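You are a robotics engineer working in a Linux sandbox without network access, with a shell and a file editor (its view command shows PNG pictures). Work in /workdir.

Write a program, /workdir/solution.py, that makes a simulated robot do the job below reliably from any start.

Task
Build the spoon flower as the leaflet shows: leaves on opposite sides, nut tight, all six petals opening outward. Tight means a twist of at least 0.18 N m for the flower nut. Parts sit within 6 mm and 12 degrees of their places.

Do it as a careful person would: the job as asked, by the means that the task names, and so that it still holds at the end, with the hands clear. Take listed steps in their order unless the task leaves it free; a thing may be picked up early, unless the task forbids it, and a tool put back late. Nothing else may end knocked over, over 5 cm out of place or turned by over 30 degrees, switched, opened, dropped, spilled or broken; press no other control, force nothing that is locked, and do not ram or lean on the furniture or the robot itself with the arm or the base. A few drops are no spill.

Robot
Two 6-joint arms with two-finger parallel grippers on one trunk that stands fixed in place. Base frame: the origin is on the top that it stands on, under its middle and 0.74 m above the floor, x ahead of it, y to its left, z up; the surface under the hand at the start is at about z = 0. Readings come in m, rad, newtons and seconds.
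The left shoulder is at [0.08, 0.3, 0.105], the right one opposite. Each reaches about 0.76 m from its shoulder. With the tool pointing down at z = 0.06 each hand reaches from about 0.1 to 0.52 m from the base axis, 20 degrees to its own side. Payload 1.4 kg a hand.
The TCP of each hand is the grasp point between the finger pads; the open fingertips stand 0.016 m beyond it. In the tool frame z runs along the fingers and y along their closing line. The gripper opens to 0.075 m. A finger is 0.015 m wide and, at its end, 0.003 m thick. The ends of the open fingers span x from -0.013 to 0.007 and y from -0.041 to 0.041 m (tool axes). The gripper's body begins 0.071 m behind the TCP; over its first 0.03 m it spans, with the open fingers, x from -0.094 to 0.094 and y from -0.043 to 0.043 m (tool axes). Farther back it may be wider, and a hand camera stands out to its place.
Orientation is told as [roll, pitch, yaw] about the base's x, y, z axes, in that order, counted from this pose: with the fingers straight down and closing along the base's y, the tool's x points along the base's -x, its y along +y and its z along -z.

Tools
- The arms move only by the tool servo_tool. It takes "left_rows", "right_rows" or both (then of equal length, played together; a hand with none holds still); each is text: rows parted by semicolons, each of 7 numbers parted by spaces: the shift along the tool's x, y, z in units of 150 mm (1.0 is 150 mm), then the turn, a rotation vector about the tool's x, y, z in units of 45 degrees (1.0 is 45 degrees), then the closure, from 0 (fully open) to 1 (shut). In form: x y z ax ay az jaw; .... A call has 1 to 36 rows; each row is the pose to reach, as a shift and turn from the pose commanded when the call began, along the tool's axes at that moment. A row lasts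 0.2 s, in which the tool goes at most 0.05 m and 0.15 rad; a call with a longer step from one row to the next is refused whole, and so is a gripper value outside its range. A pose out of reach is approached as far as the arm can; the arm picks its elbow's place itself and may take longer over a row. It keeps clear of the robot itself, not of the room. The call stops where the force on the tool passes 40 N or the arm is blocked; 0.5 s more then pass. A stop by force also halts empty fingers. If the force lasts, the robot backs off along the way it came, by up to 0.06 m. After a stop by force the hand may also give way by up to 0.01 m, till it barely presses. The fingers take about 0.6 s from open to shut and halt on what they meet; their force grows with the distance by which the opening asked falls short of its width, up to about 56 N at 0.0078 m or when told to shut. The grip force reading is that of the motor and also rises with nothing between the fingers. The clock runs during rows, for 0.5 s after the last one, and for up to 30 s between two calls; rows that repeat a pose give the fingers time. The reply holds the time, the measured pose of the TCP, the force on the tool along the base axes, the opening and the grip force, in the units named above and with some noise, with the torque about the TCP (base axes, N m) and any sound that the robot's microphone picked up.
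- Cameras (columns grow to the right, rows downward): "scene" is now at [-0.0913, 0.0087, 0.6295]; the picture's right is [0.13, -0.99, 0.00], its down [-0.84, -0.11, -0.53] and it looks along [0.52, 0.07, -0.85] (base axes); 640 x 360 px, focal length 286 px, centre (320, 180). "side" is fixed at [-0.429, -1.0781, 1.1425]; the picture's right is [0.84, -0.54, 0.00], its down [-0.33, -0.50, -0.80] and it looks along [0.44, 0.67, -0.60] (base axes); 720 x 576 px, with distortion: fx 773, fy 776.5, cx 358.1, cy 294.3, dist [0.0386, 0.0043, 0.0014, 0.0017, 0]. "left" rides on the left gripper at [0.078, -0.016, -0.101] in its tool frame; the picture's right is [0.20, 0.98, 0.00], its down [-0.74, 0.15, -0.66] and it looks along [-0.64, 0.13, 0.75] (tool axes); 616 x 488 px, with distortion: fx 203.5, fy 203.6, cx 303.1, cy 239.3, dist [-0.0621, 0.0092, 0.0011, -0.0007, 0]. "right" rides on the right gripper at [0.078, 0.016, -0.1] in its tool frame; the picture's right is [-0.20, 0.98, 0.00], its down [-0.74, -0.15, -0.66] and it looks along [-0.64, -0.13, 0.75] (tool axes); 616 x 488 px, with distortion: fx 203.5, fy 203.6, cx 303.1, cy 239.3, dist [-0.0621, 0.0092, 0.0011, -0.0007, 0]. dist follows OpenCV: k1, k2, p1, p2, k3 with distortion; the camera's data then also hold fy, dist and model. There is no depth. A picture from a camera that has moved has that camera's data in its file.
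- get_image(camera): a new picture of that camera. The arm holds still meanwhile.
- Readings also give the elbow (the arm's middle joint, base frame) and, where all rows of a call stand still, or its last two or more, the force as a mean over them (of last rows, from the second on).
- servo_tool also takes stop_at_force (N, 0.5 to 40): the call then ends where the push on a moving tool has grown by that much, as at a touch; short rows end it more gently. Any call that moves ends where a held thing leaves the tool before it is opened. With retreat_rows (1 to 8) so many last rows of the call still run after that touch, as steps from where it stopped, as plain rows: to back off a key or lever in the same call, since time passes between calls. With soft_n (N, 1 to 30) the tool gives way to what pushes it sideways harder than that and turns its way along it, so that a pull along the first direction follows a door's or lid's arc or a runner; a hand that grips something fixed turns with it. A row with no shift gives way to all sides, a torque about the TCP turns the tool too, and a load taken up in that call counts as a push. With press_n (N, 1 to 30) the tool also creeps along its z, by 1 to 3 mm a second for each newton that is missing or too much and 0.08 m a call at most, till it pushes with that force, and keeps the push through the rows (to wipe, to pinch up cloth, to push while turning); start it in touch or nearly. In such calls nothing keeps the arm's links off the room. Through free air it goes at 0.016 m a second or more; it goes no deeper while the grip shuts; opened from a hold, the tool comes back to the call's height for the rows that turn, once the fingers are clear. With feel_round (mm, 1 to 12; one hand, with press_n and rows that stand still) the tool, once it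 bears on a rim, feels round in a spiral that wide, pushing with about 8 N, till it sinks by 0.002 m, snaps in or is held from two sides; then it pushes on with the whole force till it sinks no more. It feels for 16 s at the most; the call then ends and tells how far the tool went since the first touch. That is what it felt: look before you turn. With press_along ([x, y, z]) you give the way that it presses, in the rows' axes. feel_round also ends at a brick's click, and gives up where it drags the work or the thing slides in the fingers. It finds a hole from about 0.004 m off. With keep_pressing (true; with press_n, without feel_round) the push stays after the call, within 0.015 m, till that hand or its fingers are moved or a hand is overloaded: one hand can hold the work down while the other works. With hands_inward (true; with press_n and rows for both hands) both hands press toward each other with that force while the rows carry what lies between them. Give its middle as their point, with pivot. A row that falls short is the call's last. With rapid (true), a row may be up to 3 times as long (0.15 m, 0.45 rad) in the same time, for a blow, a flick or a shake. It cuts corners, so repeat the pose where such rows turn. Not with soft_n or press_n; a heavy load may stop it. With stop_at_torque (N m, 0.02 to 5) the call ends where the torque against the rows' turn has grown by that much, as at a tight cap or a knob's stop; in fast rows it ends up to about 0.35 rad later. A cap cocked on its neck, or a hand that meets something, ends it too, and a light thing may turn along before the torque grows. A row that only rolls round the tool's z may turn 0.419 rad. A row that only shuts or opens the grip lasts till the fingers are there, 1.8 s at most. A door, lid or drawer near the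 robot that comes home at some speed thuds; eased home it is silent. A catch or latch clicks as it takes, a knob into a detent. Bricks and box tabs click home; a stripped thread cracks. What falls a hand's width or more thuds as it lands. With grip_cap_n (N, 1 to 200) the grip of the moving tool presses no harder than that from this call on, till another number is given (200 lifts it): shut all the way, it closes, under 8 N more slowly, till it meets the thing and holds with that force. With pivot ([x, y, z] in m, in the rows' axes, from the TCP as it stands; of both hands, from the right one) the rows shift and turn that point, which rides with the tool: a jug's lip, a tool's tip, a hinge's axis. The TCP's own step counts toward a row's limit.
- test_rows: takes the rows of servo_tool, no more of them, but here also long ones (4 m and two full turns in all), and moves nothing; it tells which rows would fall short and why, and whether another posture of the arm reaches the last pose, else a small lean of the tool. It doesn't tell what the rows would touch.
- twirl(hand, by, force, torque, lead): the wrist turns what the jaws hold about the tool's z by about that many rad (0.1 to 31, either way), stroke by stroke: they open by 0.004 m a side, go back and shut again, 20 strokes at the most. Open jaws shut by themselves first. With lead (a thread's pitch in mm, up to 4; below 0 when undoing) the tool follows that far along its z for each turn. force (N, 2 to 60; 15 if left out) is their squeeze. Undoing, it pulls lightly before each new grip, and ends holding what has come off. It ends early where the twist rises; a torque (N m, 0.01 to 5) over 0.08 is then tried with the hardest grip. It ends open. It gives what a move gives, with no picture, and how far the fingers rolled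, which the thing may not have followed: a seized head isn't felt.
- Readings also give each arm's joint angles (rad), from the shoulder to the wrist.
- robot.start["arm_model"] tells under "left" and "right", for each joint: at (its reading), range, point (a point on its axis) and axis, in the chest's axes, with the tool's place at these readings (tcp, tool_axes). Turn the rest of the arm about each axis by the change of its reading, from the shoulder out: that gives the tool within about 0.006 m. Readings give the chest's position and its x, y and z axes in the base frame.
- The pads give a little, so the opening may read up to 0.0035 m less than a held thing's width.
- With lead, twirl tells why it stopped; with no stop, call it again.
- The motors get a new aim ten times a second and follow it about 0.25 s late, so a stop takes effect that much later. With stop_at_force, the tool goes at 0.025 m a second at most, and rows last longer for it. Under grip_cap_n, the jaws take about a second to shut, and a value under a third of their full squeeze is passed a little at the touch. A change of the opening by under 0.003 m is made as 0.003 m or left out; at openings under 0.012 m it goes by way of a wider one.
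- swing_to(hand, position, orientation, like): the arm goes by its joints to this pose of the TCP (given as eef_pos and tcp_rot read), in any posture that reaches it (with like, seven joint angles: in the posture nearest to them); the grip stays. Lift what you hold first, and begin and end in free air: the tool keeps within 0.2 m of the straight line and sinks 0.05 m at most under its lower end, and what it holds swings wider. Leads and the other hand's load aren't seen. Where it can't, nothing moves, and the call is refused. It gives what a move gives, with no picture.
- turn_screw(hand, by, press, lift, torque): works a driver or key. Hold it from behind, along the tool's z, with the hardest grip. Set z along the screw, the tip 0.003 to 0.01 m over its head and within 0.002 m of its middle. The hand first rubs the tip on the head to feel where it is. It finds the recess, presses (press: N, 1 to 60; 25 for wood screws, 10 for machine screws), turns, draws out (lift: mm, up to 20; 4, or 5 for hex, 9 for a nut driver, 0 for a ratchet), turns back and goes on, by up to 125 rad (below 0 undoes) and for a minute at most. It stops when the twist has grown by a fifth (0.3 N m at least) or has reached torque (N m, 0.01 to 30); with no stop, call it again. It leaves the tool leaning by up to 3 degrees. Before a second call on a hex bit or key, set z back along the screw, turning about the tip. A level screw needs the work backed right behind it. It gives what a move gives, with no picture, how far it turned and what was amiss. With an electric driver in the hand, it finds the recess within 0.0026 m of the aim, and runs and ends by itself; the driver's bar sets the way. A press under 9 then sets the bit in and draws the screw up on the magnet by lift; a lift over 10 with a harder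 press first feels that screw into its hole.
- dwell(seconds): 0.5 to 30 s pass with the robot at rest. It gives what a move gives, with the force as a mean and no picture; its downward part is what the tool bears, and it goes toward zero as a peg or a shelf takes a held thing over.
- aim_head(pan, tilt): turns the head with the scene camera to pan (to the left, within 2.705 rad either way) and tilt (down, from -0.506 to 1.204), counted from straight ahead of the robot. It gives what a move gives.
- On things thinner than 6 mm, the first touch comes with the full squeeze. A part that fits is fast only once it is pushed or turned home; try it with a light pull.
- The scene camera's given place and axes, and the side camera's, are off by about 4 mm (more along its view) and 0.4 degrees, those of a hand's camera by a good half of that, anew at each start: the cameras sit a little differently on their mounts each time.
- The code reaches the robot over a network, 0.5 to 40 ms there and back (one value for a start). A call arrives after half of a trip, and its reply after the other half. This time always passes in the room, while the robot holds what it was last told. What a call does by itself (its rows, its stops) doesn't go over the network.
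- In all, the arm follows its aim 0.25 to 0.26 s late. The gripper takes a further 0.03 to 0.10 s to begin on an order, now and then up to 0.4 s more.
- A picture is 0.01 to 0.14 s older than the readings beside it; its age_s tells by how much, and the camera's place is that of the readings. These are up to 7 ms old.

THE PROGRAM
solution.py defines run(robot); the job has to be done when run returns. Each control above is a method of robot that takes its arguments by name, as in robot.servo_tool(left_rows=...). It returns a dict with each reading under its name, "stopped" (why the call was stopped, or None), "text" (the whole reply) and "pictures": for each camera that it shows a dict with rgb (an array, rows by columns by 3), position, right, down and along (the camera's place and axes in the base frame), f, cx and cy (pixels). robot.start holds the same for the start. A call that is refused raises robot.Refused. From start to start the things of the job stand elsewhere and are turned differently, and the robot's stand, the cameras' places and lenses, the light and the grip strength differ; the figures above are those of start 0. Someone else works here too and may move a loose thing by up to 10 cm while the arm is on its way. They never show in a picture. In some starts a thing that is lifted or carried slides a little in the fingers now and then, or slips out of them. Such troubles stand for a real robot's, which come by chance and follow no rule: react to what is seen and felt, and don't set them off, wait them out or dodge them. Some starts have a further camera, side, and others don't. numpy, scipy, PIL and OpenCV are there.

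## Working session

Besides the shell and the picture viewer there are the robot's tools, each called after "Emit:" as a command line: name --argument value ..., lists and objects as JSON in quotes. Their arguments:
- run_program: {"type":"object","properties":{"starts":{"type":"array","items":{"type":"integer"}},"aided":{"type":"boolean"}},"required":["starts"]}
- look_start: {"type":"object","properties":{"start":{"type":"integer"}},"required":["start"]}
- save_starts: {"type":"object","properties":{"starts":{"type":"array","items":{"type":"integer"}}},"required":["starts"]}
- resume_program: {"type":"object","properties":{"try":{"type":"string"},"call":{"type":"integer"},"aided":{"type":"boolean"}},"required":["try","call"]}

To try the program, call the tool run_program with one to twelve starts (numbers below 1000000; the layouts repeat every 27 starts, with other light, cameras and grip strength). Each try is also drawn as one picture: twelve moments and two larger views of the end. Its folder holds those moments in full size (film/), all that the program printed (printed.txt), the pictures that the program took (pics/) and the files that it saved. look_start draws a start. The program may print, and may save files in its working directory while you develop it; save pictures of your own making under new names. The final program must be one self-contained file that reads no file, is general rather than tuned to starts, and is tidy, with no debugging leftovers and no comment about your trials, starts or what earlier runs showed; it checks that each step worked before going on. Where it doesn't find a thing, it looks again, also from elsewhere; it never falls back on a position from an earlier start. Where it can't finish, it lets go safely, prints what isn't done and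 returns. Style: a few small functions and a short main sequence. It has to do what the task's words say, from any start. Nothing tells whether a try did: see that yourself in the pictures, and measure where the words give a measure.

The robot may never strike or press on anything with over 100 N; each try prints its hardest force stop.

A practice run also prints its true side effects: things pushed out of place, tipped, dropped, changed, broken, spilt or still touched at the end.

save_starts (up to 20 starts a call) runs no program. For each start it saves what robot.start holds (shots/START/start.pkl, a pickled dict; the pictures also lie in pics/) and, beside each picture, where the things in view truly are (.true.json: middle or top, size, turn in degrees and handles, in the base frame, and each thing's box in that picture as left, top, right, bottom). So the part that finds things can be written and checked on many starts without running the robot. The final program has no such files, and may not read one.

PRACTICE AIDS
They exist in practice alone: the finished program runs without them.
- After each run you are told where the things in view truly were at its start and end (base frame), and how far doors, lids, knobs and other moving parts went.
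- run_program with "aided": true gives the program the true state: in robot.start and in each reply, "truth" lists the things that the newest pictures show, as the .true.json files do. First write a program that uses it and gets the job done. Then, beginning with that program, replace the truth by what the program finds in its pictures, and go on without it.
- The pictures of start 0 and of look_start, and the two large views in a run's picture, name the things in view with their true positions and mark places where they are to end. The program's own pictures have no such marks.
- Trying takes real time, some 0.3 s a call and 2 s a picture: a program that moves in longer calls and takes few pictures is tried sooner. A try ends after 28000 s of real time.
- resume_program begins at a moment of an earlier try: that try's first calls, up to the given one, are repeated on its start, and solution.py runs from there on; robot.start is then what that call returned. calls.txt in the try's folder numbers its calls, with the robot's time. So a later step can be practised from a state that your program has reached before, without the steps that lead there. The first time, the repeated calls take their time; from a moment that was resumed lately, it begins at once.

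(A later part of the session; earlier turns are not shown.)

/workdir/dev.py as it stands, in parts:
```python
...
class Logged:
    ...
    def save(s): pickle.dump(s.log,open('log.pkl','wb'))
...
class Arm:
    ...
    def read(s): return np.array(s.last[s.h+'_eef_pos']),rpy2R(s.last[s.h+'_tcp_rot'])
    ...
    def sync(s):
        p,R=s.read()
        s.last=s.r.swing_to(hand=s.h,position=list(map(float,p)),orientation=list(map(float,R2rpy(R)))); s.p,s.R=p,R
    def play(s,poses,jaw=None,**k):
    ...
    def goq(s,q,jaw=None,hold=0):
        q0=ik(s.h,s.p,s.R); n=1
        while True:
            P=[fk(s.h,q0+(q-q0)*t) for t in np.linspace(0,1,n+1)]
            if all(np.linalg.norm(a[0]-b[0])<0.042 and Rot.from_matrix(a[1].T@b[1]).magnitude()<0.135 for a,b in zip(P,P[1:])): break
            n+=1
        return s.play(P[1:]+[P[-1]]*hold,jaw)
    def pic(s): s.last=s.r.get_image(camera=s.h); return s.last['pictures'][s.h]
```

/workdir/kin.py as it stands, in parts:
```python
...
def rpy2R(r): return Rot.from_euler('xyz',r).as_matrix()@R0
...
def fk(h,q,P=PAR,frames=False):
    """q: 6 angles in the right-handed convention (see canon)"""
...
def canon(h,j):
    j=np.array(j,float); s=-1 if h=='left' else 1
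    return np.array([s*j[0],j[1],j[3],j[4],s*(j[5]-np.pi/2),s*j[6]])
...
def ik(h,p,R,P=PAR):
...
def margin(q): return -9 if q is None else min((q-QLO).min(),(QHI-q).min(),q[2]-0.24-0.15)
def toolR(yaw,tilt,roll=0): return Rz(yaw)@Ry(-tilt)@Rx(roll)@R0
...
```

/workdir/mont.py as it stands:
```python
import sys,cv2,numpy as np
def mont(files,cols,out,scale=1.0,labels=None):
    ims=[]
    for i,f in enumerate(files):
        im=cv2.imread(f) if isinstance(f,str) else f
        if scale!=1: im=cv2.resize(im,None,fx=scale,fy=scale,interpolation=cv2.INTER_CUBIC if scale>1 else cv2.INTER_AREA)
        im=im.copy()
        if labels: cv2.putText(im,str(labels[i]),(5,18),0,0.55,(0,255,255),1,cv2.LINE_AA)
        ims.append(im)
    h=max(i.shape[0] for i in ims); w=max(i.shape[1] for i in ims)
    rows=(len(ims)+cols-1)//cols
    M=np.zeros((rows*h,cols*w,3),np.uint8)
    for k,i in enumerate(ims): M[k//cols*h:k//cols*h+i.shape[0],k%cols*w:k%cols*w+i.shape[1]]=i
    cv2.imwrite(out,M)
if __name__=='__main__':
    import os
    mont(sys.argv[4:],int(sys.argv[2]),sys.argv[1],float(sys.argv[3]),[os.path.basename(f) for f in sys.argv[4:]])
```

View /workdir/v/a.png

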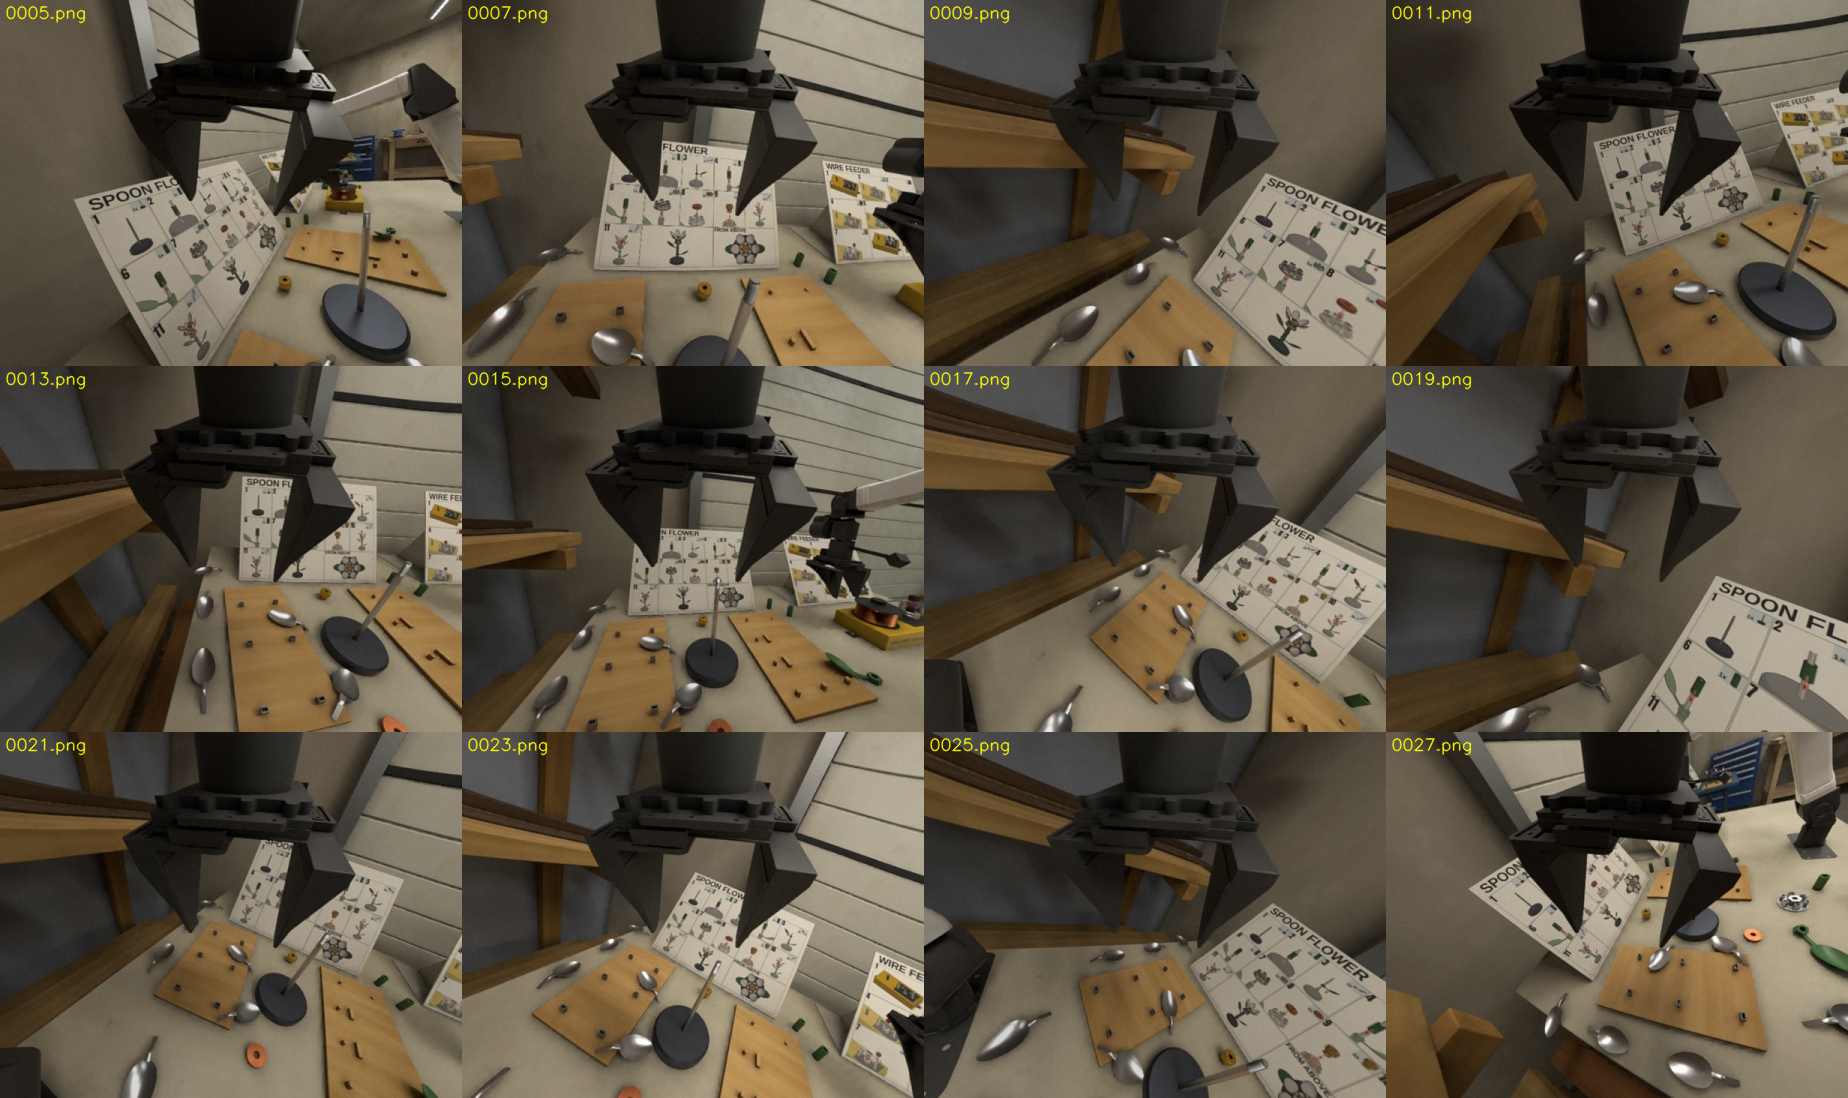

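```bash
cd /workdir; python3 - <<'E'
import pickle
for s in (0,25):
    L=pickle.load(open(f'runs/005_start{s}/log.pkl','rb'))
    seen=set()
    for l in L:
        for t in l[2].get('truth',[]):
            if t['name'] not in seen and t['name'] in('flower stand','stem parts board','petal board'): seen.add(t['name']); print(t)
E
cat > ba.py <<'E'
import sys,pickle,cv2,numpy as np
from kin import *
from scipy.optimize import least_squares
from scipy.sparse import lil_matrix
def Kof(p): return np.array([[p['f'],0,p['cx']],[0,p.get('fy',p['f']),p['cy']],[0,0,1]]),np.array(p.get('dist',np.zeros(5)),float)
def camR(p):
    M=np.c_[p['right'],p['down'],p['along']]; u,_,v=np.linalg.svd(M); return u@v
def load(run):
    L=pickle.load(open(run+'/log.pkl','rb')); V=[]
    for i,(n,k,r) in enumerate(L):
        if n=='get_image':
            h=k['camera']; p=r['pictures'][h]
            v=dict(i=i,h=h,p=p,c=np.array(p['position']),R=camR(p),r=r,f=f'{run}/im/{i:04d}.png')
            if h in('left','right'): v.update(q=canon(h,r[h+'_joint angles']),tp=np.array(r[h+'_eef_pos']),tR=rpy2R(r[h+'_tcp_rot']))
            V.append(v)
    return L,V
def tracks(V):
    masks={}
    for h in set(v['h'] for v in V):
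        G=np.array([cv2.imread(v['f'],0) for v in V if v['h']==h])
        m=(np.percentile(G,80,axis=0)<75).astype(np.uint8); masks[h]=255*(1-cv2.dilate(m,np.ones((15,15))))
    sift=cv2.SIFT_create(contrastThreshold=0.02)
    for v in V:
        kp,de=sift.detectAndCompute(cv2.imread(v['f'],0),masks[v['h']]); K,D=Kof(v['p'])
        v['px']=np.array([k.pt for k in kp])-0.25; v['de']=np.sqrt(de/de.sum(1,keepdims=True))
        v['n']=cv2.undistortPointsIter(v['px'][:,None],K,D,None,None,(3,30,1e-9))[:,0]
    par={}
    def find(a):
        while par.setdefault(a,a)!=a: par[a]=par[par[a]]; a=par[a]
        return a
    for a in range(len(V)):
        for b in range(a):
            if V[a]['R'][:,2]@V[b]['R'][:,2]<0.5: continue
            S=V[a]['de']@V[b]['de'].T; j=S.argmax(1); top=np.partition(S,-2,1)[:,-2:]
            ok=(2-2*top[:,1]<0.55*(2-2*top[:,0]))&(S.argmax(0)[j]==np.arange(len(j)))
            i=np.where(ok)[0]; j=j[i]
            if len(i)<20: continue
            E,m=cv2.findEssentialMat(V[a]['n'][i],V[b]['n'][j],np.eye(3),cv2.USAC_MAGSAC,0.999,0.7/203)
            if m is None or m.sum()<18: continue
            for x,y in zip(i[m[:,0]>0],j[m[:,0]>0]): par[find((a,x))]=find((b,y))
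    T={}
    for k in list(par): T.setdefault(find(k),[]).append(k)
    return [t for t in T.values() if len(t)>=3 and len(set(a for a,_ in t))==len(t)]
def tri(cs,ds):
    A=sum(np.eye(3)-np.outer(d,d) for d in ds); b=sum((np.eye(3)-np.outer(d,d))@c for c,d in zip(cs,ds))
    return np.linalg.solve(A+1e-9*np.eye(3),b)
def bundle(V,T,iters=40):
    X=[];obs=[]
    for t in T:
        ds=[V[a]['R']@np.r_[V[a]['n'][i],1] for a,i in t]; ds=[d/np.linalg.norm(d) for d in ds]
        x=tri([V[a]['c'] for a,_ in t],ds)
        if np.linalg.norm(x)>3 or min((x-V[a]['c'])@V[a]['R'][:,2] for a,_ in t)<0.05: continue
        if min(np.array(ds)@ds[0])>np.cos(0.08): continue
        obs+=[(a,len(X),*V[a]['n'][i]) for a,i in t]; X.append(x)
    X=np.array(X); o=np.array(obs); ci=o[:,0].astype(int); pi=o[:,1].astype(int); uv=o[:,2:]
    C=np.array([v['c'] for v in V]); R=np.array([v['R'] for v in V]); C0=C.copy(); R0_=R.copy(); n=len(V)
    import scipy.sparse as sp
    for it in range(iters):
        Pc=np.einsum('nji,nj->ni',R[ci],X[pi]-C[ci]); z=np.maximum(Pc[:,2:],0.02); r=(Pc[:,:2]/z-uv)*203
        sc=max(0.5,15*0.8**it); w=1/(1+(r**2).sum(1)/sc**2)
        Jp=np.zeros((len(r),2,3)); Jp[:,0,0]=Jp[:,1,1]=1/z[:,0]; Jp[:,:,2]=-Pc[:,:2]/z**2; Jp*=203
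        JX=Jp@R[ci].transpose(0,2,1); D=X[pi]-C[ci]
        Jc=np.concatenate([-JX,np.cross(JX,D[:,None,:])],2)
        sw=np.sqrt(w)[:,None,None]; rows=np.arange(2*len(r)).reshape(-1,2,1)
        A=sp.csr_matrix(((Jc*sw).ravel(),(np.broadcast_to(rows,Jc.shape).ravel(),np.broadcast_to(ci[:,None,None]*6+np.arange(6),Jc.shape).ravel())),shape=(2*len(r),6*n))
        B=sp.csr_matrix(((JX*sw).ravel(),(np.broadcast_to(rows,JX.shape).ravel(),np.broadcast_to(pi[:,None,None]*3+np.arange(3),JX.shape).ravel())),shape=(2*len(r),3*len(X)))
        rw=(r*sw[:,0]).ravel()
        Hp=np.zeros((len(X),3,3)); np.add.at(Hp,pi,np.einsum('nki,nkj->nij',JX*sw,JX*sw)); Hi=sp.block_diag(list(np.linalg.inv(Hp+np.eye(3)*30))).tocsr()
        pw=np.tile([1/0.03**2]*3+[1/0.2**2]*3,n); pr=np.c_[C-C0,Rot.from_matrix(R@R0_.transpose(0,2,1)).as_rotvec()].ravel()
        W=A.T@B; S=(A.T@A-W@Hi@W.T).toarray()+np.diag(pw); g=A.T@rw+pw*pr-W@(Hi@(B.T@rw))
        dc=-np.linalg.solve(S,g); dx=-Hi@(B.T@rw+W.T@dc); dc=dc.reshape(-1,6)
        C+=dc[:,:3]; R=Rot.from_rotvec(dc[:,3:]).as_matrix()@R; X+=dx.reshape(-1,3)
    e=np.linalg.norm(r,axis=1); print('pts',len(X),'obs',len(r),'median',np.median(e),'inl',(e<1).mean())
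    for k,v in enumerate(V): v['C']=C[k]; v['Rt']=R[k]; v['nin']=int((e[ci==k]<1).sum())
    return X
if __name__=='__main__':
    run=sys.argv[1]; L,V=load(run); T=tracks(V); X=bundle(V,T)
    for v in V:
        for k in('de','px','n'): v.pop(k)
    pickle.dump((V,X),open(run+'/ba.pkl','wb'))
    for v in V[::3]: print(v['h'],v['nin'],np.round((v['C']-v['c'])*1e3,1),np.round(np.degrees(v['tR'].T@Rot.from_matrix(v['Rt']@v['R'].T).as_rotvec()),2),np.round(v['q'],2))
E
time python3 ba.py runs/005_start0; python3 ba.py runs/005_start25 | head -8
```

```text
{'name': 'petal board', 'centre': [0.379, 0.256, 0.012], 'size': [0.15, 0.27, 0.023], 'yaw': -83.0, 'tilt': 0, 'foot_top_z': [0.0, 0.023]}
{'name': 'stem parts board', 'centre': [0.375, -0.085, 0.011], 'size': [0.17, 0.28, 0.022], 'yaw': -90.0, 'tilt': 0, 'foot_top_z': [0.0, 0.022]}
{'name': 'flower stand', 'centre': [0.36, 0.095, 0.095], 'size': [0.11, 0.11, 0.189], 'yaw': -90.0, 'tilt': 0, 'foot_top_z': [0.0, 0.189]}
{'name': 'petal board', 'centre': [0.37, 0.28, 0.012], 'size': [0.15, 0.27, 0.023], 'yaw': -90.0, 'tilt': 0, 'foot_top_z': [0.0, 0.023]}
{'name': 'stem parts board', 'centre': [0.363, -0.072, 0.011], 'size': [0.17, 0.28, 0.022], 'yaw': -92.0, 'tilt': 0, 'foot_top_z': [0.0, 0.022]}
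{'name': 'flower stand', 'centre': [0.36, 0.095, 0.095], 'size': [0.11, 0.11, 0.189], 'yaw': -90.0, 'tilt': 0, 'foot_top_z': [0.0, 0.189]}Traceback (most recent call last):
  File "/workdir/ba.py", line 77, in <module>
    run=sys.argv[1]; L,V=load(run); T=tracks(V); X=bundle(V,T)
                         ~~~~^^^^^
  File "/workdir/ba.py", line 14, in load
    if h in('left','right'): v.update(q=canon(h,r[h+'_joint angles']),tp=np.array(r[h+'_eef_pos']),tR=rpy2R(r[h+'_tcp_rot']))
                                                ~^^^^^^^^^^^^^^^^^^^
KeyError: 'left_joint angles'

real	0m0.469s
user	0m0.450s
sys	0m0.086s
Traceback (most recent call last):
  File "/workdir/ba.py", line 77, in <module>
    run=sys.argv[1]; L,V=load(run); T=tracks(V); X=bundle(V,T)
                         ~~~~^^^^^
  File "/workdir/ba.py", line 14, in load
    if h in('left','right'): v.update(q=canon(h,r[h+'_joint angles']),tp=np.array(r[h+'_eef_pos']),tR=rpy2R(r[h+'_tcp_rot']))
                                                ~^^^^^^^^^^^^^^^^^^^
KeyError: 'left_joint angles'
```

```bash
cd /workdir; python3 - <<'E'
import pickle,numpy as np
from kin import *
from ba import camR
L=pickle.load(open('runs/005_start0/log.pkl','rb')); print({k:v for k,v in L[5][2].items() if k not in('truth',)})
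for h in('left','right'):
    P=[];Rs=[]
    for s in range(27):
        d=pickle.load(open(f'shots/{s}/start.pkl','rb')); p=d['pictures'][h]; R=rpy2R(d[h+'_tcp_rot'])
        P.append(R.T@(p['position']-d[h+'_eef_pos'])); Rs.append(Rot.from_matrix(R.T@camR(p)))
    print(h,np.mean(P,0),np.std(P,0)); Rs=Rot.concatenate(Rs); m=Rs.mean(); print(m.as_matrix().round(5),m.as_rotvec(),(m.inv()*Rs).as_rotvec().std(0))
print(set((d['pictures'][h]['f'],d['pictures'][h]['cx'],tuple(d['pictures'][h]['dist'])) for h in('left','right') for d in [pickle.load(open(f'shots/{s}/start.pkl','rb')) for s in range(27)]))
E
```

```text
{'stopped': None, 'text': 'taken', 'taken': '', 'pictures': {'left': {'position': array([0.3928, 0.3308, 0.2868]), 'right': array([0.8144, 0.5661, 0.1274]), 'down': array([ 0.0214, -0.2486,  0.9683]), 'along': array([ 0.5798, -0.7859, -0.2146]), 'f': 203.5, 'cx': 303.1, 'cy': 239.3, 'fy': 203.6, 'dist': array([-0.0621,  0.0092,  0.0011, -0.0007,  0.    ]), 'model': 'radial', 'age_s': 0.119}}}
left [ 0.07816189 -0.01608425 -0.10106166] [0.00035775 0.00018109 0.00036363]
[[ 2.0266e-01 -7.3859e-01 -6.4297e-01]
 [ 9.7925e-01  1.5304e-01  1.3285e-01]
 [ 2.8000e-04 -6.5655e-01  7.5428e-01]] [-0.59918857 -0.48825341  1.30390704] [0.00083831 0.00098262 0.00085638]
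right [ 0.07806638  0.01617207 -0.1001873 ] [0.00065967 0.00059228 0.00027116]
[[-2.0291e-01 -7.3847e-01 -6.4303e-01]
 [ 9.7920e-01 -1.5307e-01 -1.3320e-01]
 [-7.0000e-05 -6.5668e-01  7.5417e-01]] [-0.51500969 -0.63255749  1.68986728] [0.000996   0.00104476 0.00097832]
{(203.5, 303.1, (np.float64(-0.0621), np.float64(0.0092), np.float64(0.0011), np.float64(-0.0007), np.float64(0.0)))}
```

```bash
cd /workdir; cat >> kin.py <<'E'
def _m(rv): return Rot.from_rotvec(rv).as_matrix()
MOUNT={'left':(np.array([0.07816,-0.01608,-0.10106]),_m([-0.59918857,-0.48825341,1.30390704])),
       'right':(np.array([0.07807,0.01617,-0.10019]),_m([-0.51500969,-0.63255749,1.68986728]))}
E
python3 - <<'E'
s=open('ba.py').read()
s=s.replace("""v.update(q=canon(h,r[h+'_joint angles']),tp=np.array(r[h+'_eef_pos']),tR=rpy2R(r[h+'_tcp_rot']))""","""
                tR=v['R']@MOUNT[h][1].T; tp=v['c']-tR@MOUNT[h][0]; v.update(q=ik(h,tp,tR),tp=tp,tR=tR,prev=[l for l in L[:i] if l[0]!='get_image'][-1])""")
open('ba.py','w').write(s)
E
time python3 ba.py runs/005_start0; python3 ba.py runs/005_start25 | head -8
```

```text
pts 2214 obs 16957 median 0.27304801392086153 inl 0.8506811346346641
left 157 [ 0.6  0.8 -0.9] [-1.04 -0.13  0.85] [-0.1   0.25  1.09  1.27  0.4   1.01]
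left 219 [ 1.  -0.7 -1.9] [ 0.11 -0.85  0.42] [-0.1   0.05  1.32  1.33 -0.13  0.39]
left 199 [-0.6  0.6 -1. ] [ 0.65 -0.73  1.76] [-0.06 -0.42  1.76  1.42  0.04 -0.63]
left 228 [-2.6 -1.1 -0.3] [0.84 0.16 1.77] [-0.68 -0.24  1.55  1.31 -0.27 -0.93]
left 138 [ 3.1 -1.7 -3.1] [-1.12 -0.39  2.41] [-0.45 -0.47  1.94  1.09  0.7   0.49]
left 256 [-2.1  0.4 -0.8] [ 0.2  -0.01  0.76] [-0.19 -0.14  1.76  0.68 -0.01  0.25]
left 107 [-2.5 -5.2  0.9] [0.54 1.   1.42] [-0.3   0.1   1.35  1.33 -0.67 -1.24]
left 224 [ 0.5  1.8 -1.2] [-0.57 -0.41  0.72] [0.06 0.04 1.27 1.25 0.14 0.57]
left 165 [ 0.4 -0.  -2.4] [ 0.84 -0.35  1.43] [-0.06  0.43  0.85  1.44 -0.25 -0.  ]
left 104 [-0.9  2.7 -0.2] [0.67 0.2  1.26] [ 0.09  0.36  0.9   1.3  -0.27 -0.32]
left 193 [-2.1  1.3  0.3] [-0.38 -0.15  0.69] [ 0.45 -0.37  1.81  1.02  0.47  0.32]
left 138 [-2.1 -2.   2.9] [1.13 0.8  1.87] [-0.65 -0.4   1.84  1.35 -0.67 -0.68]
left 174 [-1.  -1.6  1.5] [1.01 0.12 1.75] [-0.5  -0.42  1.71  1.45 -0.36 -0.56]
left 210 [-0.1 -1.3 -1.2] [-0.66 -0.31  1.24] [-0.18 -0.54  1.95  1.06  0.43  0.73]
left 215 [-0.7  0.8 -0.2] [-0.85 -1.11  1.95] [ 0.06 -0.74  1.84  1.26  0.35  0.64]
right 178 [ 0.1 -2.2  0.5] [-1.58  0.54 -0.74] [ 1.1  -0.35  1.88  0.84  0.32  0.01]
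right 248 [2.5 1.  0.7] [-0.19 -0.72 -0.21] [ 0.25 -0.09  1.33  1.39 -0.16 -0.88]
right 174 [ 1.3 -0.   0.7] [-0.38 -0.15 -0.4 ] [ 0.49 -0.17  1.68  0.92 -0.32 -0.51]
right 211 [ 2.7 -0.7  0.9] [ 0.41  0.02 -0.07] [ 0.06  0.25  1.14  1.36 -0.37 -0.75]
right 304 [-1.   2.2  0.2] [-0.31  1.69 -1.  ] [0.95 0.14 1.39 1.34 0.84 1.45]
right 342 [ 2.   3.6 -1.1] [-1.08  0.41 -0.45] [0.58 0.32 1.01 1.42 0.52 0.63]
right 213 [-0.2  3.2  0.3] [-1.2   1.61 -0.99] [0.6  0.29 1.12 1.34 0.76 0.97]
right 138 [ 2.2  0.7 -0.3] [-1.37 -0.58 -0.25] [ 0.91  0.12  1.27  1.44  0.03 -0.4 ]
right 338 [ 2.6  1.7 -0.1] [-1.25 -0.25 -1.09] [0.26 0.15 1.12 1.39 0.06 0.01]
pts 2229 obs 17110 median 0.2950267248469015 inl 0.8412039742840444
left 172 [-2.9 -2.8  3.6] [-0.7   1.7  -2.31] [-0.09  0.26  1.09  1.27  0.4   1.01]
left 213 [ 1.3 -3.   1.7] [-1.17  0.5  -2.14] [-0.09  0.04  1.33  1.33 -0.12  0.39]
left 162 [ 2.3  3.3 -1.6] [-1.03 -0.88 -1.48] [-0.08 -0.42  1.76  1.42  0.04 -0.64]
left 226 [ 1.1  1.6 -0.9] [-0.91 -1.29 -1.31] [-0.68 -0.25  1.56  1.3  -0.27 -0.92]
left 172 [-2.4  0.6  0.6] [-1.7   1.59 -1.84] [-0.44 -0.48  1.94  1.08  0.71  0.5 ]
left 257 [-0.3 -3.5  1.7] [-1.04  0.71 -2.18] [-0.19 -0.14  1.76  0.68 -0.01  0.25]
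left 90 [1.9 1.5 1.1] [ 0.59 -1.12 -1.41] [-0.31  0.09  1.35  1.34 -0.67 -1.24]
real	0m27.845s
user	0m48.173s
sys	0m0.441s
```

```bash
cd /workdir; cat > fiterr.py <<'E'
import sys,pickle,numpy as np
from kin import *
from scipy.optimize import least_squares
def grav(h,q):
    p,R,F=fk(h,q,frames=True)
    pts=[(F[1][0]+F[2][0])/2,(F[2][0]+F[3][0])/2,F[4][0],F[4][0]+R@[0.015,0,0.08]]
    ms=[1.4,1.0,0.8,0.8]; first=[1,2,3,5]
    return np.array([sum(m*np.cross(c-F[j][0],[0,0,-9.81])@F[j][1] for c,m,f in zip(pts,ms,first) if j<=f) for j in range(6)])
def model(h,v,x):
    q=v['q']+x[:6]+x[12:18]*v['g']+x[18:24]*v['dir']+x[24:30]*np.tanh(v['g']/0.02)*[0,0,0,0,1,1]
    p,R=fk(h,q); c=p+R@(MOUNT[h][0]+x[6:9]); return c,R@Rot.from_rotvec(x[9:12]).as_matrix()@MOUNT[h][1]
for run in sys.argv[1:]:
    V,X=pickle.load(open(run+'/ba.pkl','rb'))
    for k,v in enumerate(V):
        v['g']=grav(v['h'],v['q']); v['dir']=np.sign(v['q']-V[k-1]['q']) if k and V[k-1]['h']==v['h'] else np.zeros(6)
    V=[v for v in V if v['nin']>60]
    def res(z,full=False):
        out=[]; G=Rot.from_rotvec(z[:3]).as_matrix()
        for v in V:
            x=z[7:37] if v['h']=='left' else z[37:]
            c,R=model(v['h'],v,x); C=G@(v['C']-[0.3,0,0.3])*(1+z[6])+z[3:6]+[0.3,0,0.3]
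            out.append(np.r_[(C-c)/0.001,Rot.from_matrix(G@v['Rt']@R.T).as_rotvec()/0.003])
        if full: return np.array(out)
        pr=np.tile([0.03]*6+[0.002]*3+[0.005]*3+[0.03]*6+[0.02]*12,2)
        return np.r_[np.ravel(out),z[7:]/pr]
    s=least_squares(res,np.zeros(67),loss='soft_l1',x_scale=0.01); z=s.x; r=res(z,True)
    np.set_printoptions(precision=2,suppress=True,linewidth=150)
    print(run,'rms mm',r[:,:3].std(0),'deg',np.degrees(r[:,3:].std(0)*0.003),'gauge',np.degrees(z[:3]),z[3:7]*1e3)
    for x in(z[7:37],z[37:]):
        print(' off',np.degrees(x[:6]),'mount',x[6:9]*1e3,np.degrees(x[9:12])); print('  comp deg/Nm',np.degrees(x[12:18]),'dir',np.degrees(x[18:24]),'sg',np.degrees(x[28:30]))
    print('grav range',np.min([v['g'] for v in V],0),np.max([v['g'] for v in V],0))
    pickle.dump((z,r,V),open(run+'/fit.pkl','wb'))
    # command lag
    D=np.array([v['q']-ik(v['h'],*v['prev'][1]['cmd']) for v in V]); dr=np.array([v['dir'] for v in V]); g=np.array([v['g'] for v in V])
    for j in range(6):
        A=np.c_[np.ones(len(D)),dr[:,j],g[:,j]]; c=np.linalg.lstsq(A,D[:,j],rcond=None)[0]; print('  lag j',j+1,np.degrees(c),'res',np.degrees((D[:,j]-A@c).std()).round(2))
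E
python3 fiterr.py runs/005_start0 runs/005_start25
```

```text
runs/005_start0 rms mm [0.56 0.76 0.86] deg [0.16 0.18 0.24] gauge [ 0.43  0.37 -0.64] [ 0.96 -0.87 -0.97  3.55]
 off [-0.21  0.41 -1.7  -0.96  0.33  1.76] mount [-0.86 -1.29 -2.54] [-0.14  0.3   0.09]
  comp deg/Nm [-0.    0.05  0.28  0.16  1.07  0.22] dir [-0.09 -0.    0.01 -0.13 -0.28 -0.46] sg [0.04 0.08]
 off [-0.73  0.05 -0.35 -0.69 -1.42 -0.42] mount [ 1.66  1.36 -1.03] [-0.05  0.08 -0.05]
  comp deg/Nm [0.   0.05 0.06 0.53 1.14 0.02] dir [-0.09 -0.03 -0.07 -0.09 -0.36 -0.48] sg [0.09 0.1 ]
grav range [ 0.   -0.61  5.1   0.39 -0.38 -0.04] [0.   9.82 6.36 1.26 0.31 0.04]
  lag j 1 [-0.05 -0.36  0.  ] res 0.28
  lag j 2 [ 0.17 -0.61 -0.06] res 0.51
  lag j 3 [ 2.1  -1.09 -0.34] res 0.56
  lag j 4 [-0.02 -1.01  0.02] res 0.52
  lag j 5 [-0.04 -0.92  1.03] res 0.38
  lag j 6 [-0.04 -0.97  5.36] res 0.42
runs/005_start25 rms mm [0.42 0.45 0.69] deg [0.05 0.1  0.11] gauge [ 0.37  1.45 -0.17] [-0.34 -2.36 -3.38 -8.22]
 off [-1.19  0.49 -0.98  0.85 -1.78 -2.52] mount [-3.98  1.45 -0.3 ] [-0.16  0.24 -0.08]
  comp deg/Nm [-0.    0.05  0.13  0.21  0.52 -0.06] dir [-0.16 -0.05 -0.03 -0.04 -0.13 -0.17] sg [0.09 0.03]
 off [-0.38  0.34 -0.18  1.76  0.4   0.56] mount [0.03 3.38 1.7 ] [-0.12 -0.21 -0.06]
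  comp deg/Nm [-0.    0.05  0.06  0.22  0.55 -0.03] dir [-0.13 -0.04 -0.03 -0.06 -0.1  -0.12] sg [0.06 0.04]
grav range [ 0.   -0.62  5.06  0.39 -0.37 -0.04] [0.   9.91 6.36 1.25 0.32 0.04]
  lag j 1 [-0.02 -0.38  0.  ] res 0.26
  lag j 2 [-0.04 -0.59 -0.01] res 0.4
  lag j 3 [ 2.01 -1.03 -0.32] res 0.44
  lag j 4 [-0.27 -0.94  0.37] res 0.4
  lag j 5 [ 0.1  -0.88  1.28] res 0.32
  lag j 6 [-0.03 -0.91  5.59] res 0.3
```

```bash
cd /workdir
cat > solution.py <<'E'
import sys; sys.path.insert(0,'/workdir')
from dev import *
d=np.radians
def run(robot):
    robot=Logged(robot)
    try: main(robot)
    finally: robot.save()
def view(arm,tgt,az,el,dist,tilt):
    R=toolR(d(az),d(tilt)); c=np.array(tgt)+dist*np.array([-np.cos(d(el))*np.cos(d(az)),-np.cos(d(el))*np.sin(d(az)),np.sin(d(el))])
    p=c-R@MOUNT[arm.h][0]
    return p,R
def tour(arm,tgt,views,zsafe=0.14):
    first=True
    for v in views:
        p,R=view(arm,tgt,*v); q=ik(arm.h,p,R); qu=ik(arm.h,p+[0,0,0.04],R)
        if margin(q)<0.03 or p[2]<0.04 or margin(qu)<0.03: print('skip',tgt,v,p); continue
        if first:
            a=ik(arm.h,arm.p,arm.R); a[1:4]=[-0.1,1.3,1.3]; arm.goq(a); a=q.copy(); a[1:4]=[-0.1,1.3,1.3]; arm.goq(a)
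        first=False
        arm.goq(qu); arm.goq(q,hold=1); arm.r.note={'tgt':tgt}; arm.pic(); arm.goq(qu)
def main(robot):
    L=Arm(robot,'left'); A=Arm(robot,'right')
    L.sync(); A.sync()
    V=lambda azs:[(az,el,ds,t) for az in azs for el,ds,t in((35,0.085,45),(80,0.075,25))]
    tour(L,[0.197,0.145,0.01],V([-120,-84,-50]))
    tour(L,[0.452,0.284,0.015],V([-15,20,50,75]))
    tour(L,[0.431,0.383,0.005],V([-14,20]))
    tour(L,[0.36,0.095,0.175],[(-35,15,0.07,70),(-35,50,0.08,50),(-10,15,0.07,70),(-60,25,0.07,70)])
    a=ik('left',L.p,L.R); a[1:4]=[-0.1,1.3,1.3]; L.goq(a); a[0]=0.3; L.goq(a)
    tour(A,[0.315,-0.252,0.01],V([0,30,60]))
    tour(A,[0.519,-0.215,0.004],V([0]))
    tour(A,[0.304,-0.023,0.028],V([40]))
    tour(A,[0.434,-0.151,0.022],V([9,45,80]))
    tour(A,[0.462,0.095,0.013],V([65]))
E
```

```text
(no output)
```

Emit:
run_program --starts '[25]' --aided true

```text
start 25: the program ran to its end; ended at 100 s after 98 calls; force stops 0; side effects: none; picture: runs/006_start25/film.png
truly, at the start (base frame, m): stem sleeve middle [0.086, 0.112, 0.018], turned 22.0 degrees; stem sleeve middle [0.141, 0.072, 0.018], turned -142.0 degrees; stem sleeve middle [0.304, -0.023, 0.028], turned 31.0 degrees; spoon leaf middle [0.197, 0.145, 0.012], turned 96.0 degrees; spoon leaf middle [0.434, -0.151, 0.022], turned 9.0 degrees; petal holder middle [0.315, -0.252, 0.009], turned -32.0 degrees; centre disc middle [0.519, -0.215, 0.004], turned -156.0 degrees; spoon petal middle [0.496, 0.159, 0.003], turned -26.0 degrees; spoon petal middle [0.246, 0.361, 0.007], turned 100.0 degrees; spoon petal middle [0.519, 0.287, 0.004], turned 118.0 degrees; spoon petal middle [0.389, 0.23, 0.011], turned 91.0 degrees; spoon petal middle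 [0.431, 0.383, 0.003], turned 166.0 degrees; spoon petal middle [0.452, 0.284, 0.013], turned -15.0 degrees; flower nut middle [0.462, 0.095, 0.013], turned -166.0 degrees; spool nut middle [0.38, -0.4, 0.098], turned -90.0 degrees; petal board middle [0.37, 0.28, 0.012], turned -90.0 degrees
truly, at the end (base frame, m): stem sleeve middle [0.086, 0.112, 0.018], turned 22.0 degrees; stem sleeve middle [0.141, 0.072, 0.018], turned -142.0 degrees; stem sleeve middle [0.304, -0.023, 0.028], turned 31.0 degrees; spoon leaf middle [0.197, 0.145, 0.012], turned 96.0 degrees; spoon leaf middle [0.434, -0.151, 0.022], turned 9.0 degrees; petal holder middle [0.315, -0.252, 0.009], turned -32.0 degrees; centre disc middle [0.519, -0.215, 0.004], turned -156.0 degrees; spoon petal middle [0.496, 0.159, 0.003], turned -26.0 degrees; spoon petal middle [0.246, 0.361, 0.007], turned 100.0 degrees; spoon petal middle [0.519, 0.287, 0.004], turned 118.0 degrees; spoon petal middle [0.389, 0.23, 0.011], turned 91.0 degrees; spoon petal middle [0.431, 0.383, 0.003], turned 166.0 degrees; spoon petal middle [0.452, 0.284, 0.013], turned -15.0 degrees; flower nut middle [0.462, 0.095, 0.013], turned -166.0 degrees; flower leaflet middle [0.644, 0.097, 0.133], turned -89.0 degrees; flower stand middle [0.36, 0.095, 0.095], turned -90.0 degrees
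skip [0.197, 0.145, 0.01] (-120, 80, 0.075, 25) [0.16066409 0.04990435 0.02530096]
skip [0.197, 0.145, 0.01] (-84, 80, 0.075, 25) [0.22349945 0.04670829 0.02530096]
skip [0.197, 0.145, 0.01] (-50, 80, 0.075, 25) [0.27393307 0.07833078 0.02530096]
skip [0.452, 0.284, 0.015] (-15, 80, 0.075, 25) [0.55325977 0.27351477 0.03030096]
skip [0.452, 0.284, 0.015] (20, 80, 0.075, 25) [0.54096123 0.33349122 0.03030096]
skip [0.452, 0.284, 0.015] (50, 80, 0.075, 25) [0.50429708 0.37134127 0.03030096]
skip [0.452, 0.284, 0.015] (75, 80, 0.075, 25) [0.46248523 0.38525977 0.03030096]
skip [0.431, 0.383, 0.005] (-14, 35, 0.085, 45) [0.49029375 0.38478867 0.03756125]
skip [0.431, 0.383, 0.005] (-14, 80, 0.075, 25) [0.53242734 0.37428359 0.02030096]
skip [0.431, 0.383, 0.005] (20, 35, 0.085, 45) [0.47915653 0.41763952 0.03756125]
skip [0.431, 0.383, 0.005] (20, 80, 0.075, 25) [0.51996123 0.43249122 0.02030096]
skip [0.315, -0.252, 0.01] (0, 80, 0.075, 25) [ 0.41507396 -0.26817     0.02605141]
skip [0.315, -0.252, 0.01] (30, 80, 0.075, 25) [ 0.40975159 -0.21596665  0.02605141]
skip [0.315, -0.252, 0.01] (60, 80, 0.075, 25) [ 0.37904061 -0.17341841  0.02605141]
skip [0.519, -0.215, 0.004] (0, 35, 0.085, 45) [ 0.57542093 -0.23117     0.0371128 ]
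skip [0.519, -0.215, 0.004] (0, 80, 0.075, 25) [ 0.61907396 -0.23117     0.02005141]
skip [0.434, -0.151, 0.022] (9, 80, 0.075, 25) [ 0.53537143 -0.1513159   0.03805141]
skip [0.434, -0.151, 0.022] (45, 80, 0.075, 25) [ 0.51619689 -0.09167094  0.03805141]
skip [0.434, -0.151, 0.022] (80, 80, 0.075, 25) [ 0.467302   -0.05525428  0.03805141]
skip [0.462, 0.095, 0.013] (65, 80, 0.075, 25) [0.51894808 0.17886407 0.02905141]
```

```bash
cd /workdir; cat > crops.py <<'E'
from ba import *
from mont import mont
def proj(v,X):
    K,D=Kof(v['p']); P=(np.atleast_2d(X)-v['c'])@v['R']
    return cv2.projectPoints(P,np.zeros(3),np.zeros(3),K,D)[0][:,0]
def rect(v,tgt,size=400,half=0.06,im=None):
    """virtual upright pinhole view centred on tgt"""
    im=cv2.imread(v['f']) if im is None else im
    z=np.array(tgt)-v['c']; dist=np.linalg.norm(z); z/=dist; x=np.cross(z,[0,0,1]); x/=np.linalg.norm(x); y=np.cross(z,x)
    u=(np.arange(size)-size/2+.5)/(size/2)*half; U,W=np.meshgrid(u,u)
    px=proj(v,(np.array(tgt)+U[...,None]*x+W[...,None]*y).reshape(-1,3)).reshape(size,size,2).astype(np.float32)
    return cv2.remap(im,px[...,0],px[...,1],cv2.INTER_CUBIC)
if __name__=='__main__':
    L,V=load(sys.argv[1])
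    ims=[rect(v,L[v['i']][1]['tgt'],380,0.06 if k<7 or 15<k<22 else 0.035) for k,v in enumerate(V)]
    mont(ims,5,'v/a.png',1,[v['i'] for v in V])
    for l in L:
        for t in l[2].get('truth',[]):
            if t['name']=='flower leaflet': x=t
    print(x)
E
python3 crops.py runs/006_start25
```

```text
{'name': 'flower leaflet', 'centre': [0.644, 0.097, 0.133], 'size': [0.42, 0.193, 0.265], 'yaw': -89.0, 'tilt': 0, 'foot_top_z': [0.0, 0.265]}
```

View /workdir/v/a.png

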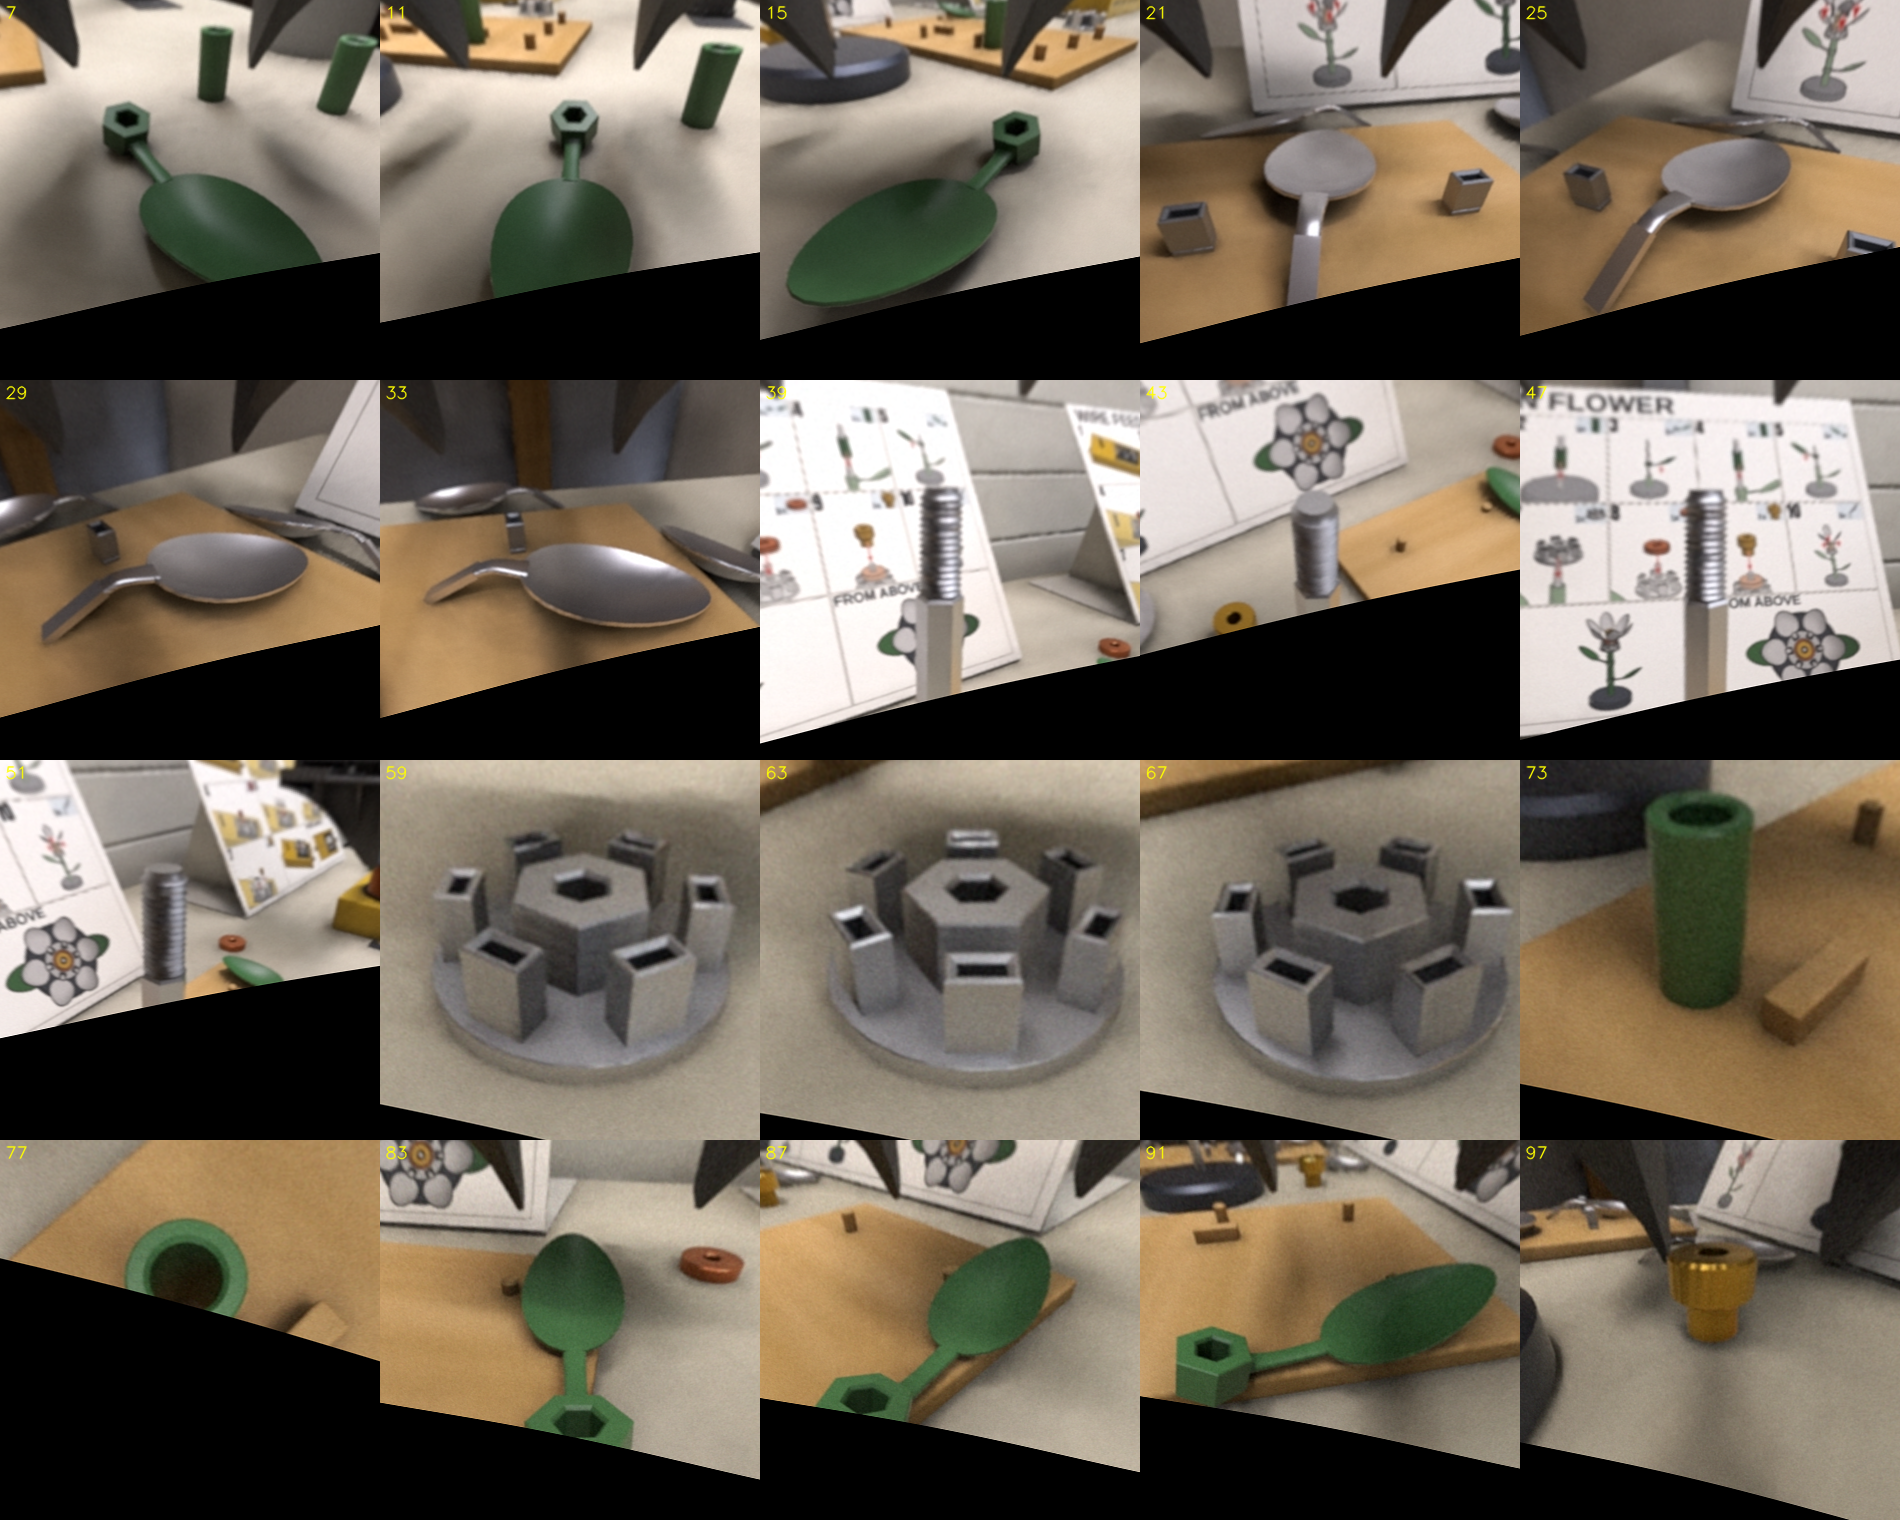

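```bash
cd /workdir
cat > solution.py <<'E'
import sys; sys.path.insert(0,'/workdir')
from dev import *
d=np.radians
def run(robot):
    robot=Logged(robot)
    try: main(robot)
    finally: robot.save()
def main(robot):
    L=Arm(robot,'left'); A=Arm(robot,'right')
    L.sync(); A.sync()
    q0=ik('left',[0.38,0.25,0.21],toolR(0,d(40))); L.goq(q0,hold=2)
    for j in range(6):
        for x in list(np.arange(0,3.01,0.3))+list(np.arange(2.7,-1.3,-0.3)):
            q=q0.copy(); q[j]+=d(x); L.play([fk('left',q)])
    for i in range(3): L.last=robot.dwell(seconds=2)
    # gripper pictures
    A.goq(ik('right',[0.3,-0.3,0.24],toolR(0,d(40))))
    L.goq(ik('left',[0.3,0.2,0.27],toolR(0,d(45))))
    A.goq(ik('right',[0.30,0.0,0.27],toolR(d(65),d(55))))
    for yaw,tilt,roll,p,jaw in((0,45,0,[0.37,0.13,0.26],0),(0,45,0,[0.37,0.13,0.26],1),(-45,45,0,[0.37,0.09,0.26],0.5),(-80,70,0,[0.30,0.07,0.27],0.5),(-80,70,0,[0.30,0.07,0.27],1),(-80,70,0,[0.30,0.07,0.27],0)):
        q=ik('left',p,toolR(d(yaw),d(tilt),d(roll))); print(margin(q))
        L.goq(q,jaw=jaw,hold=4); A.pic(); L.pic()
    robot.get_image(camera='scene'); robot.get_image(camera='side')
E
```

```text
(no output)
```

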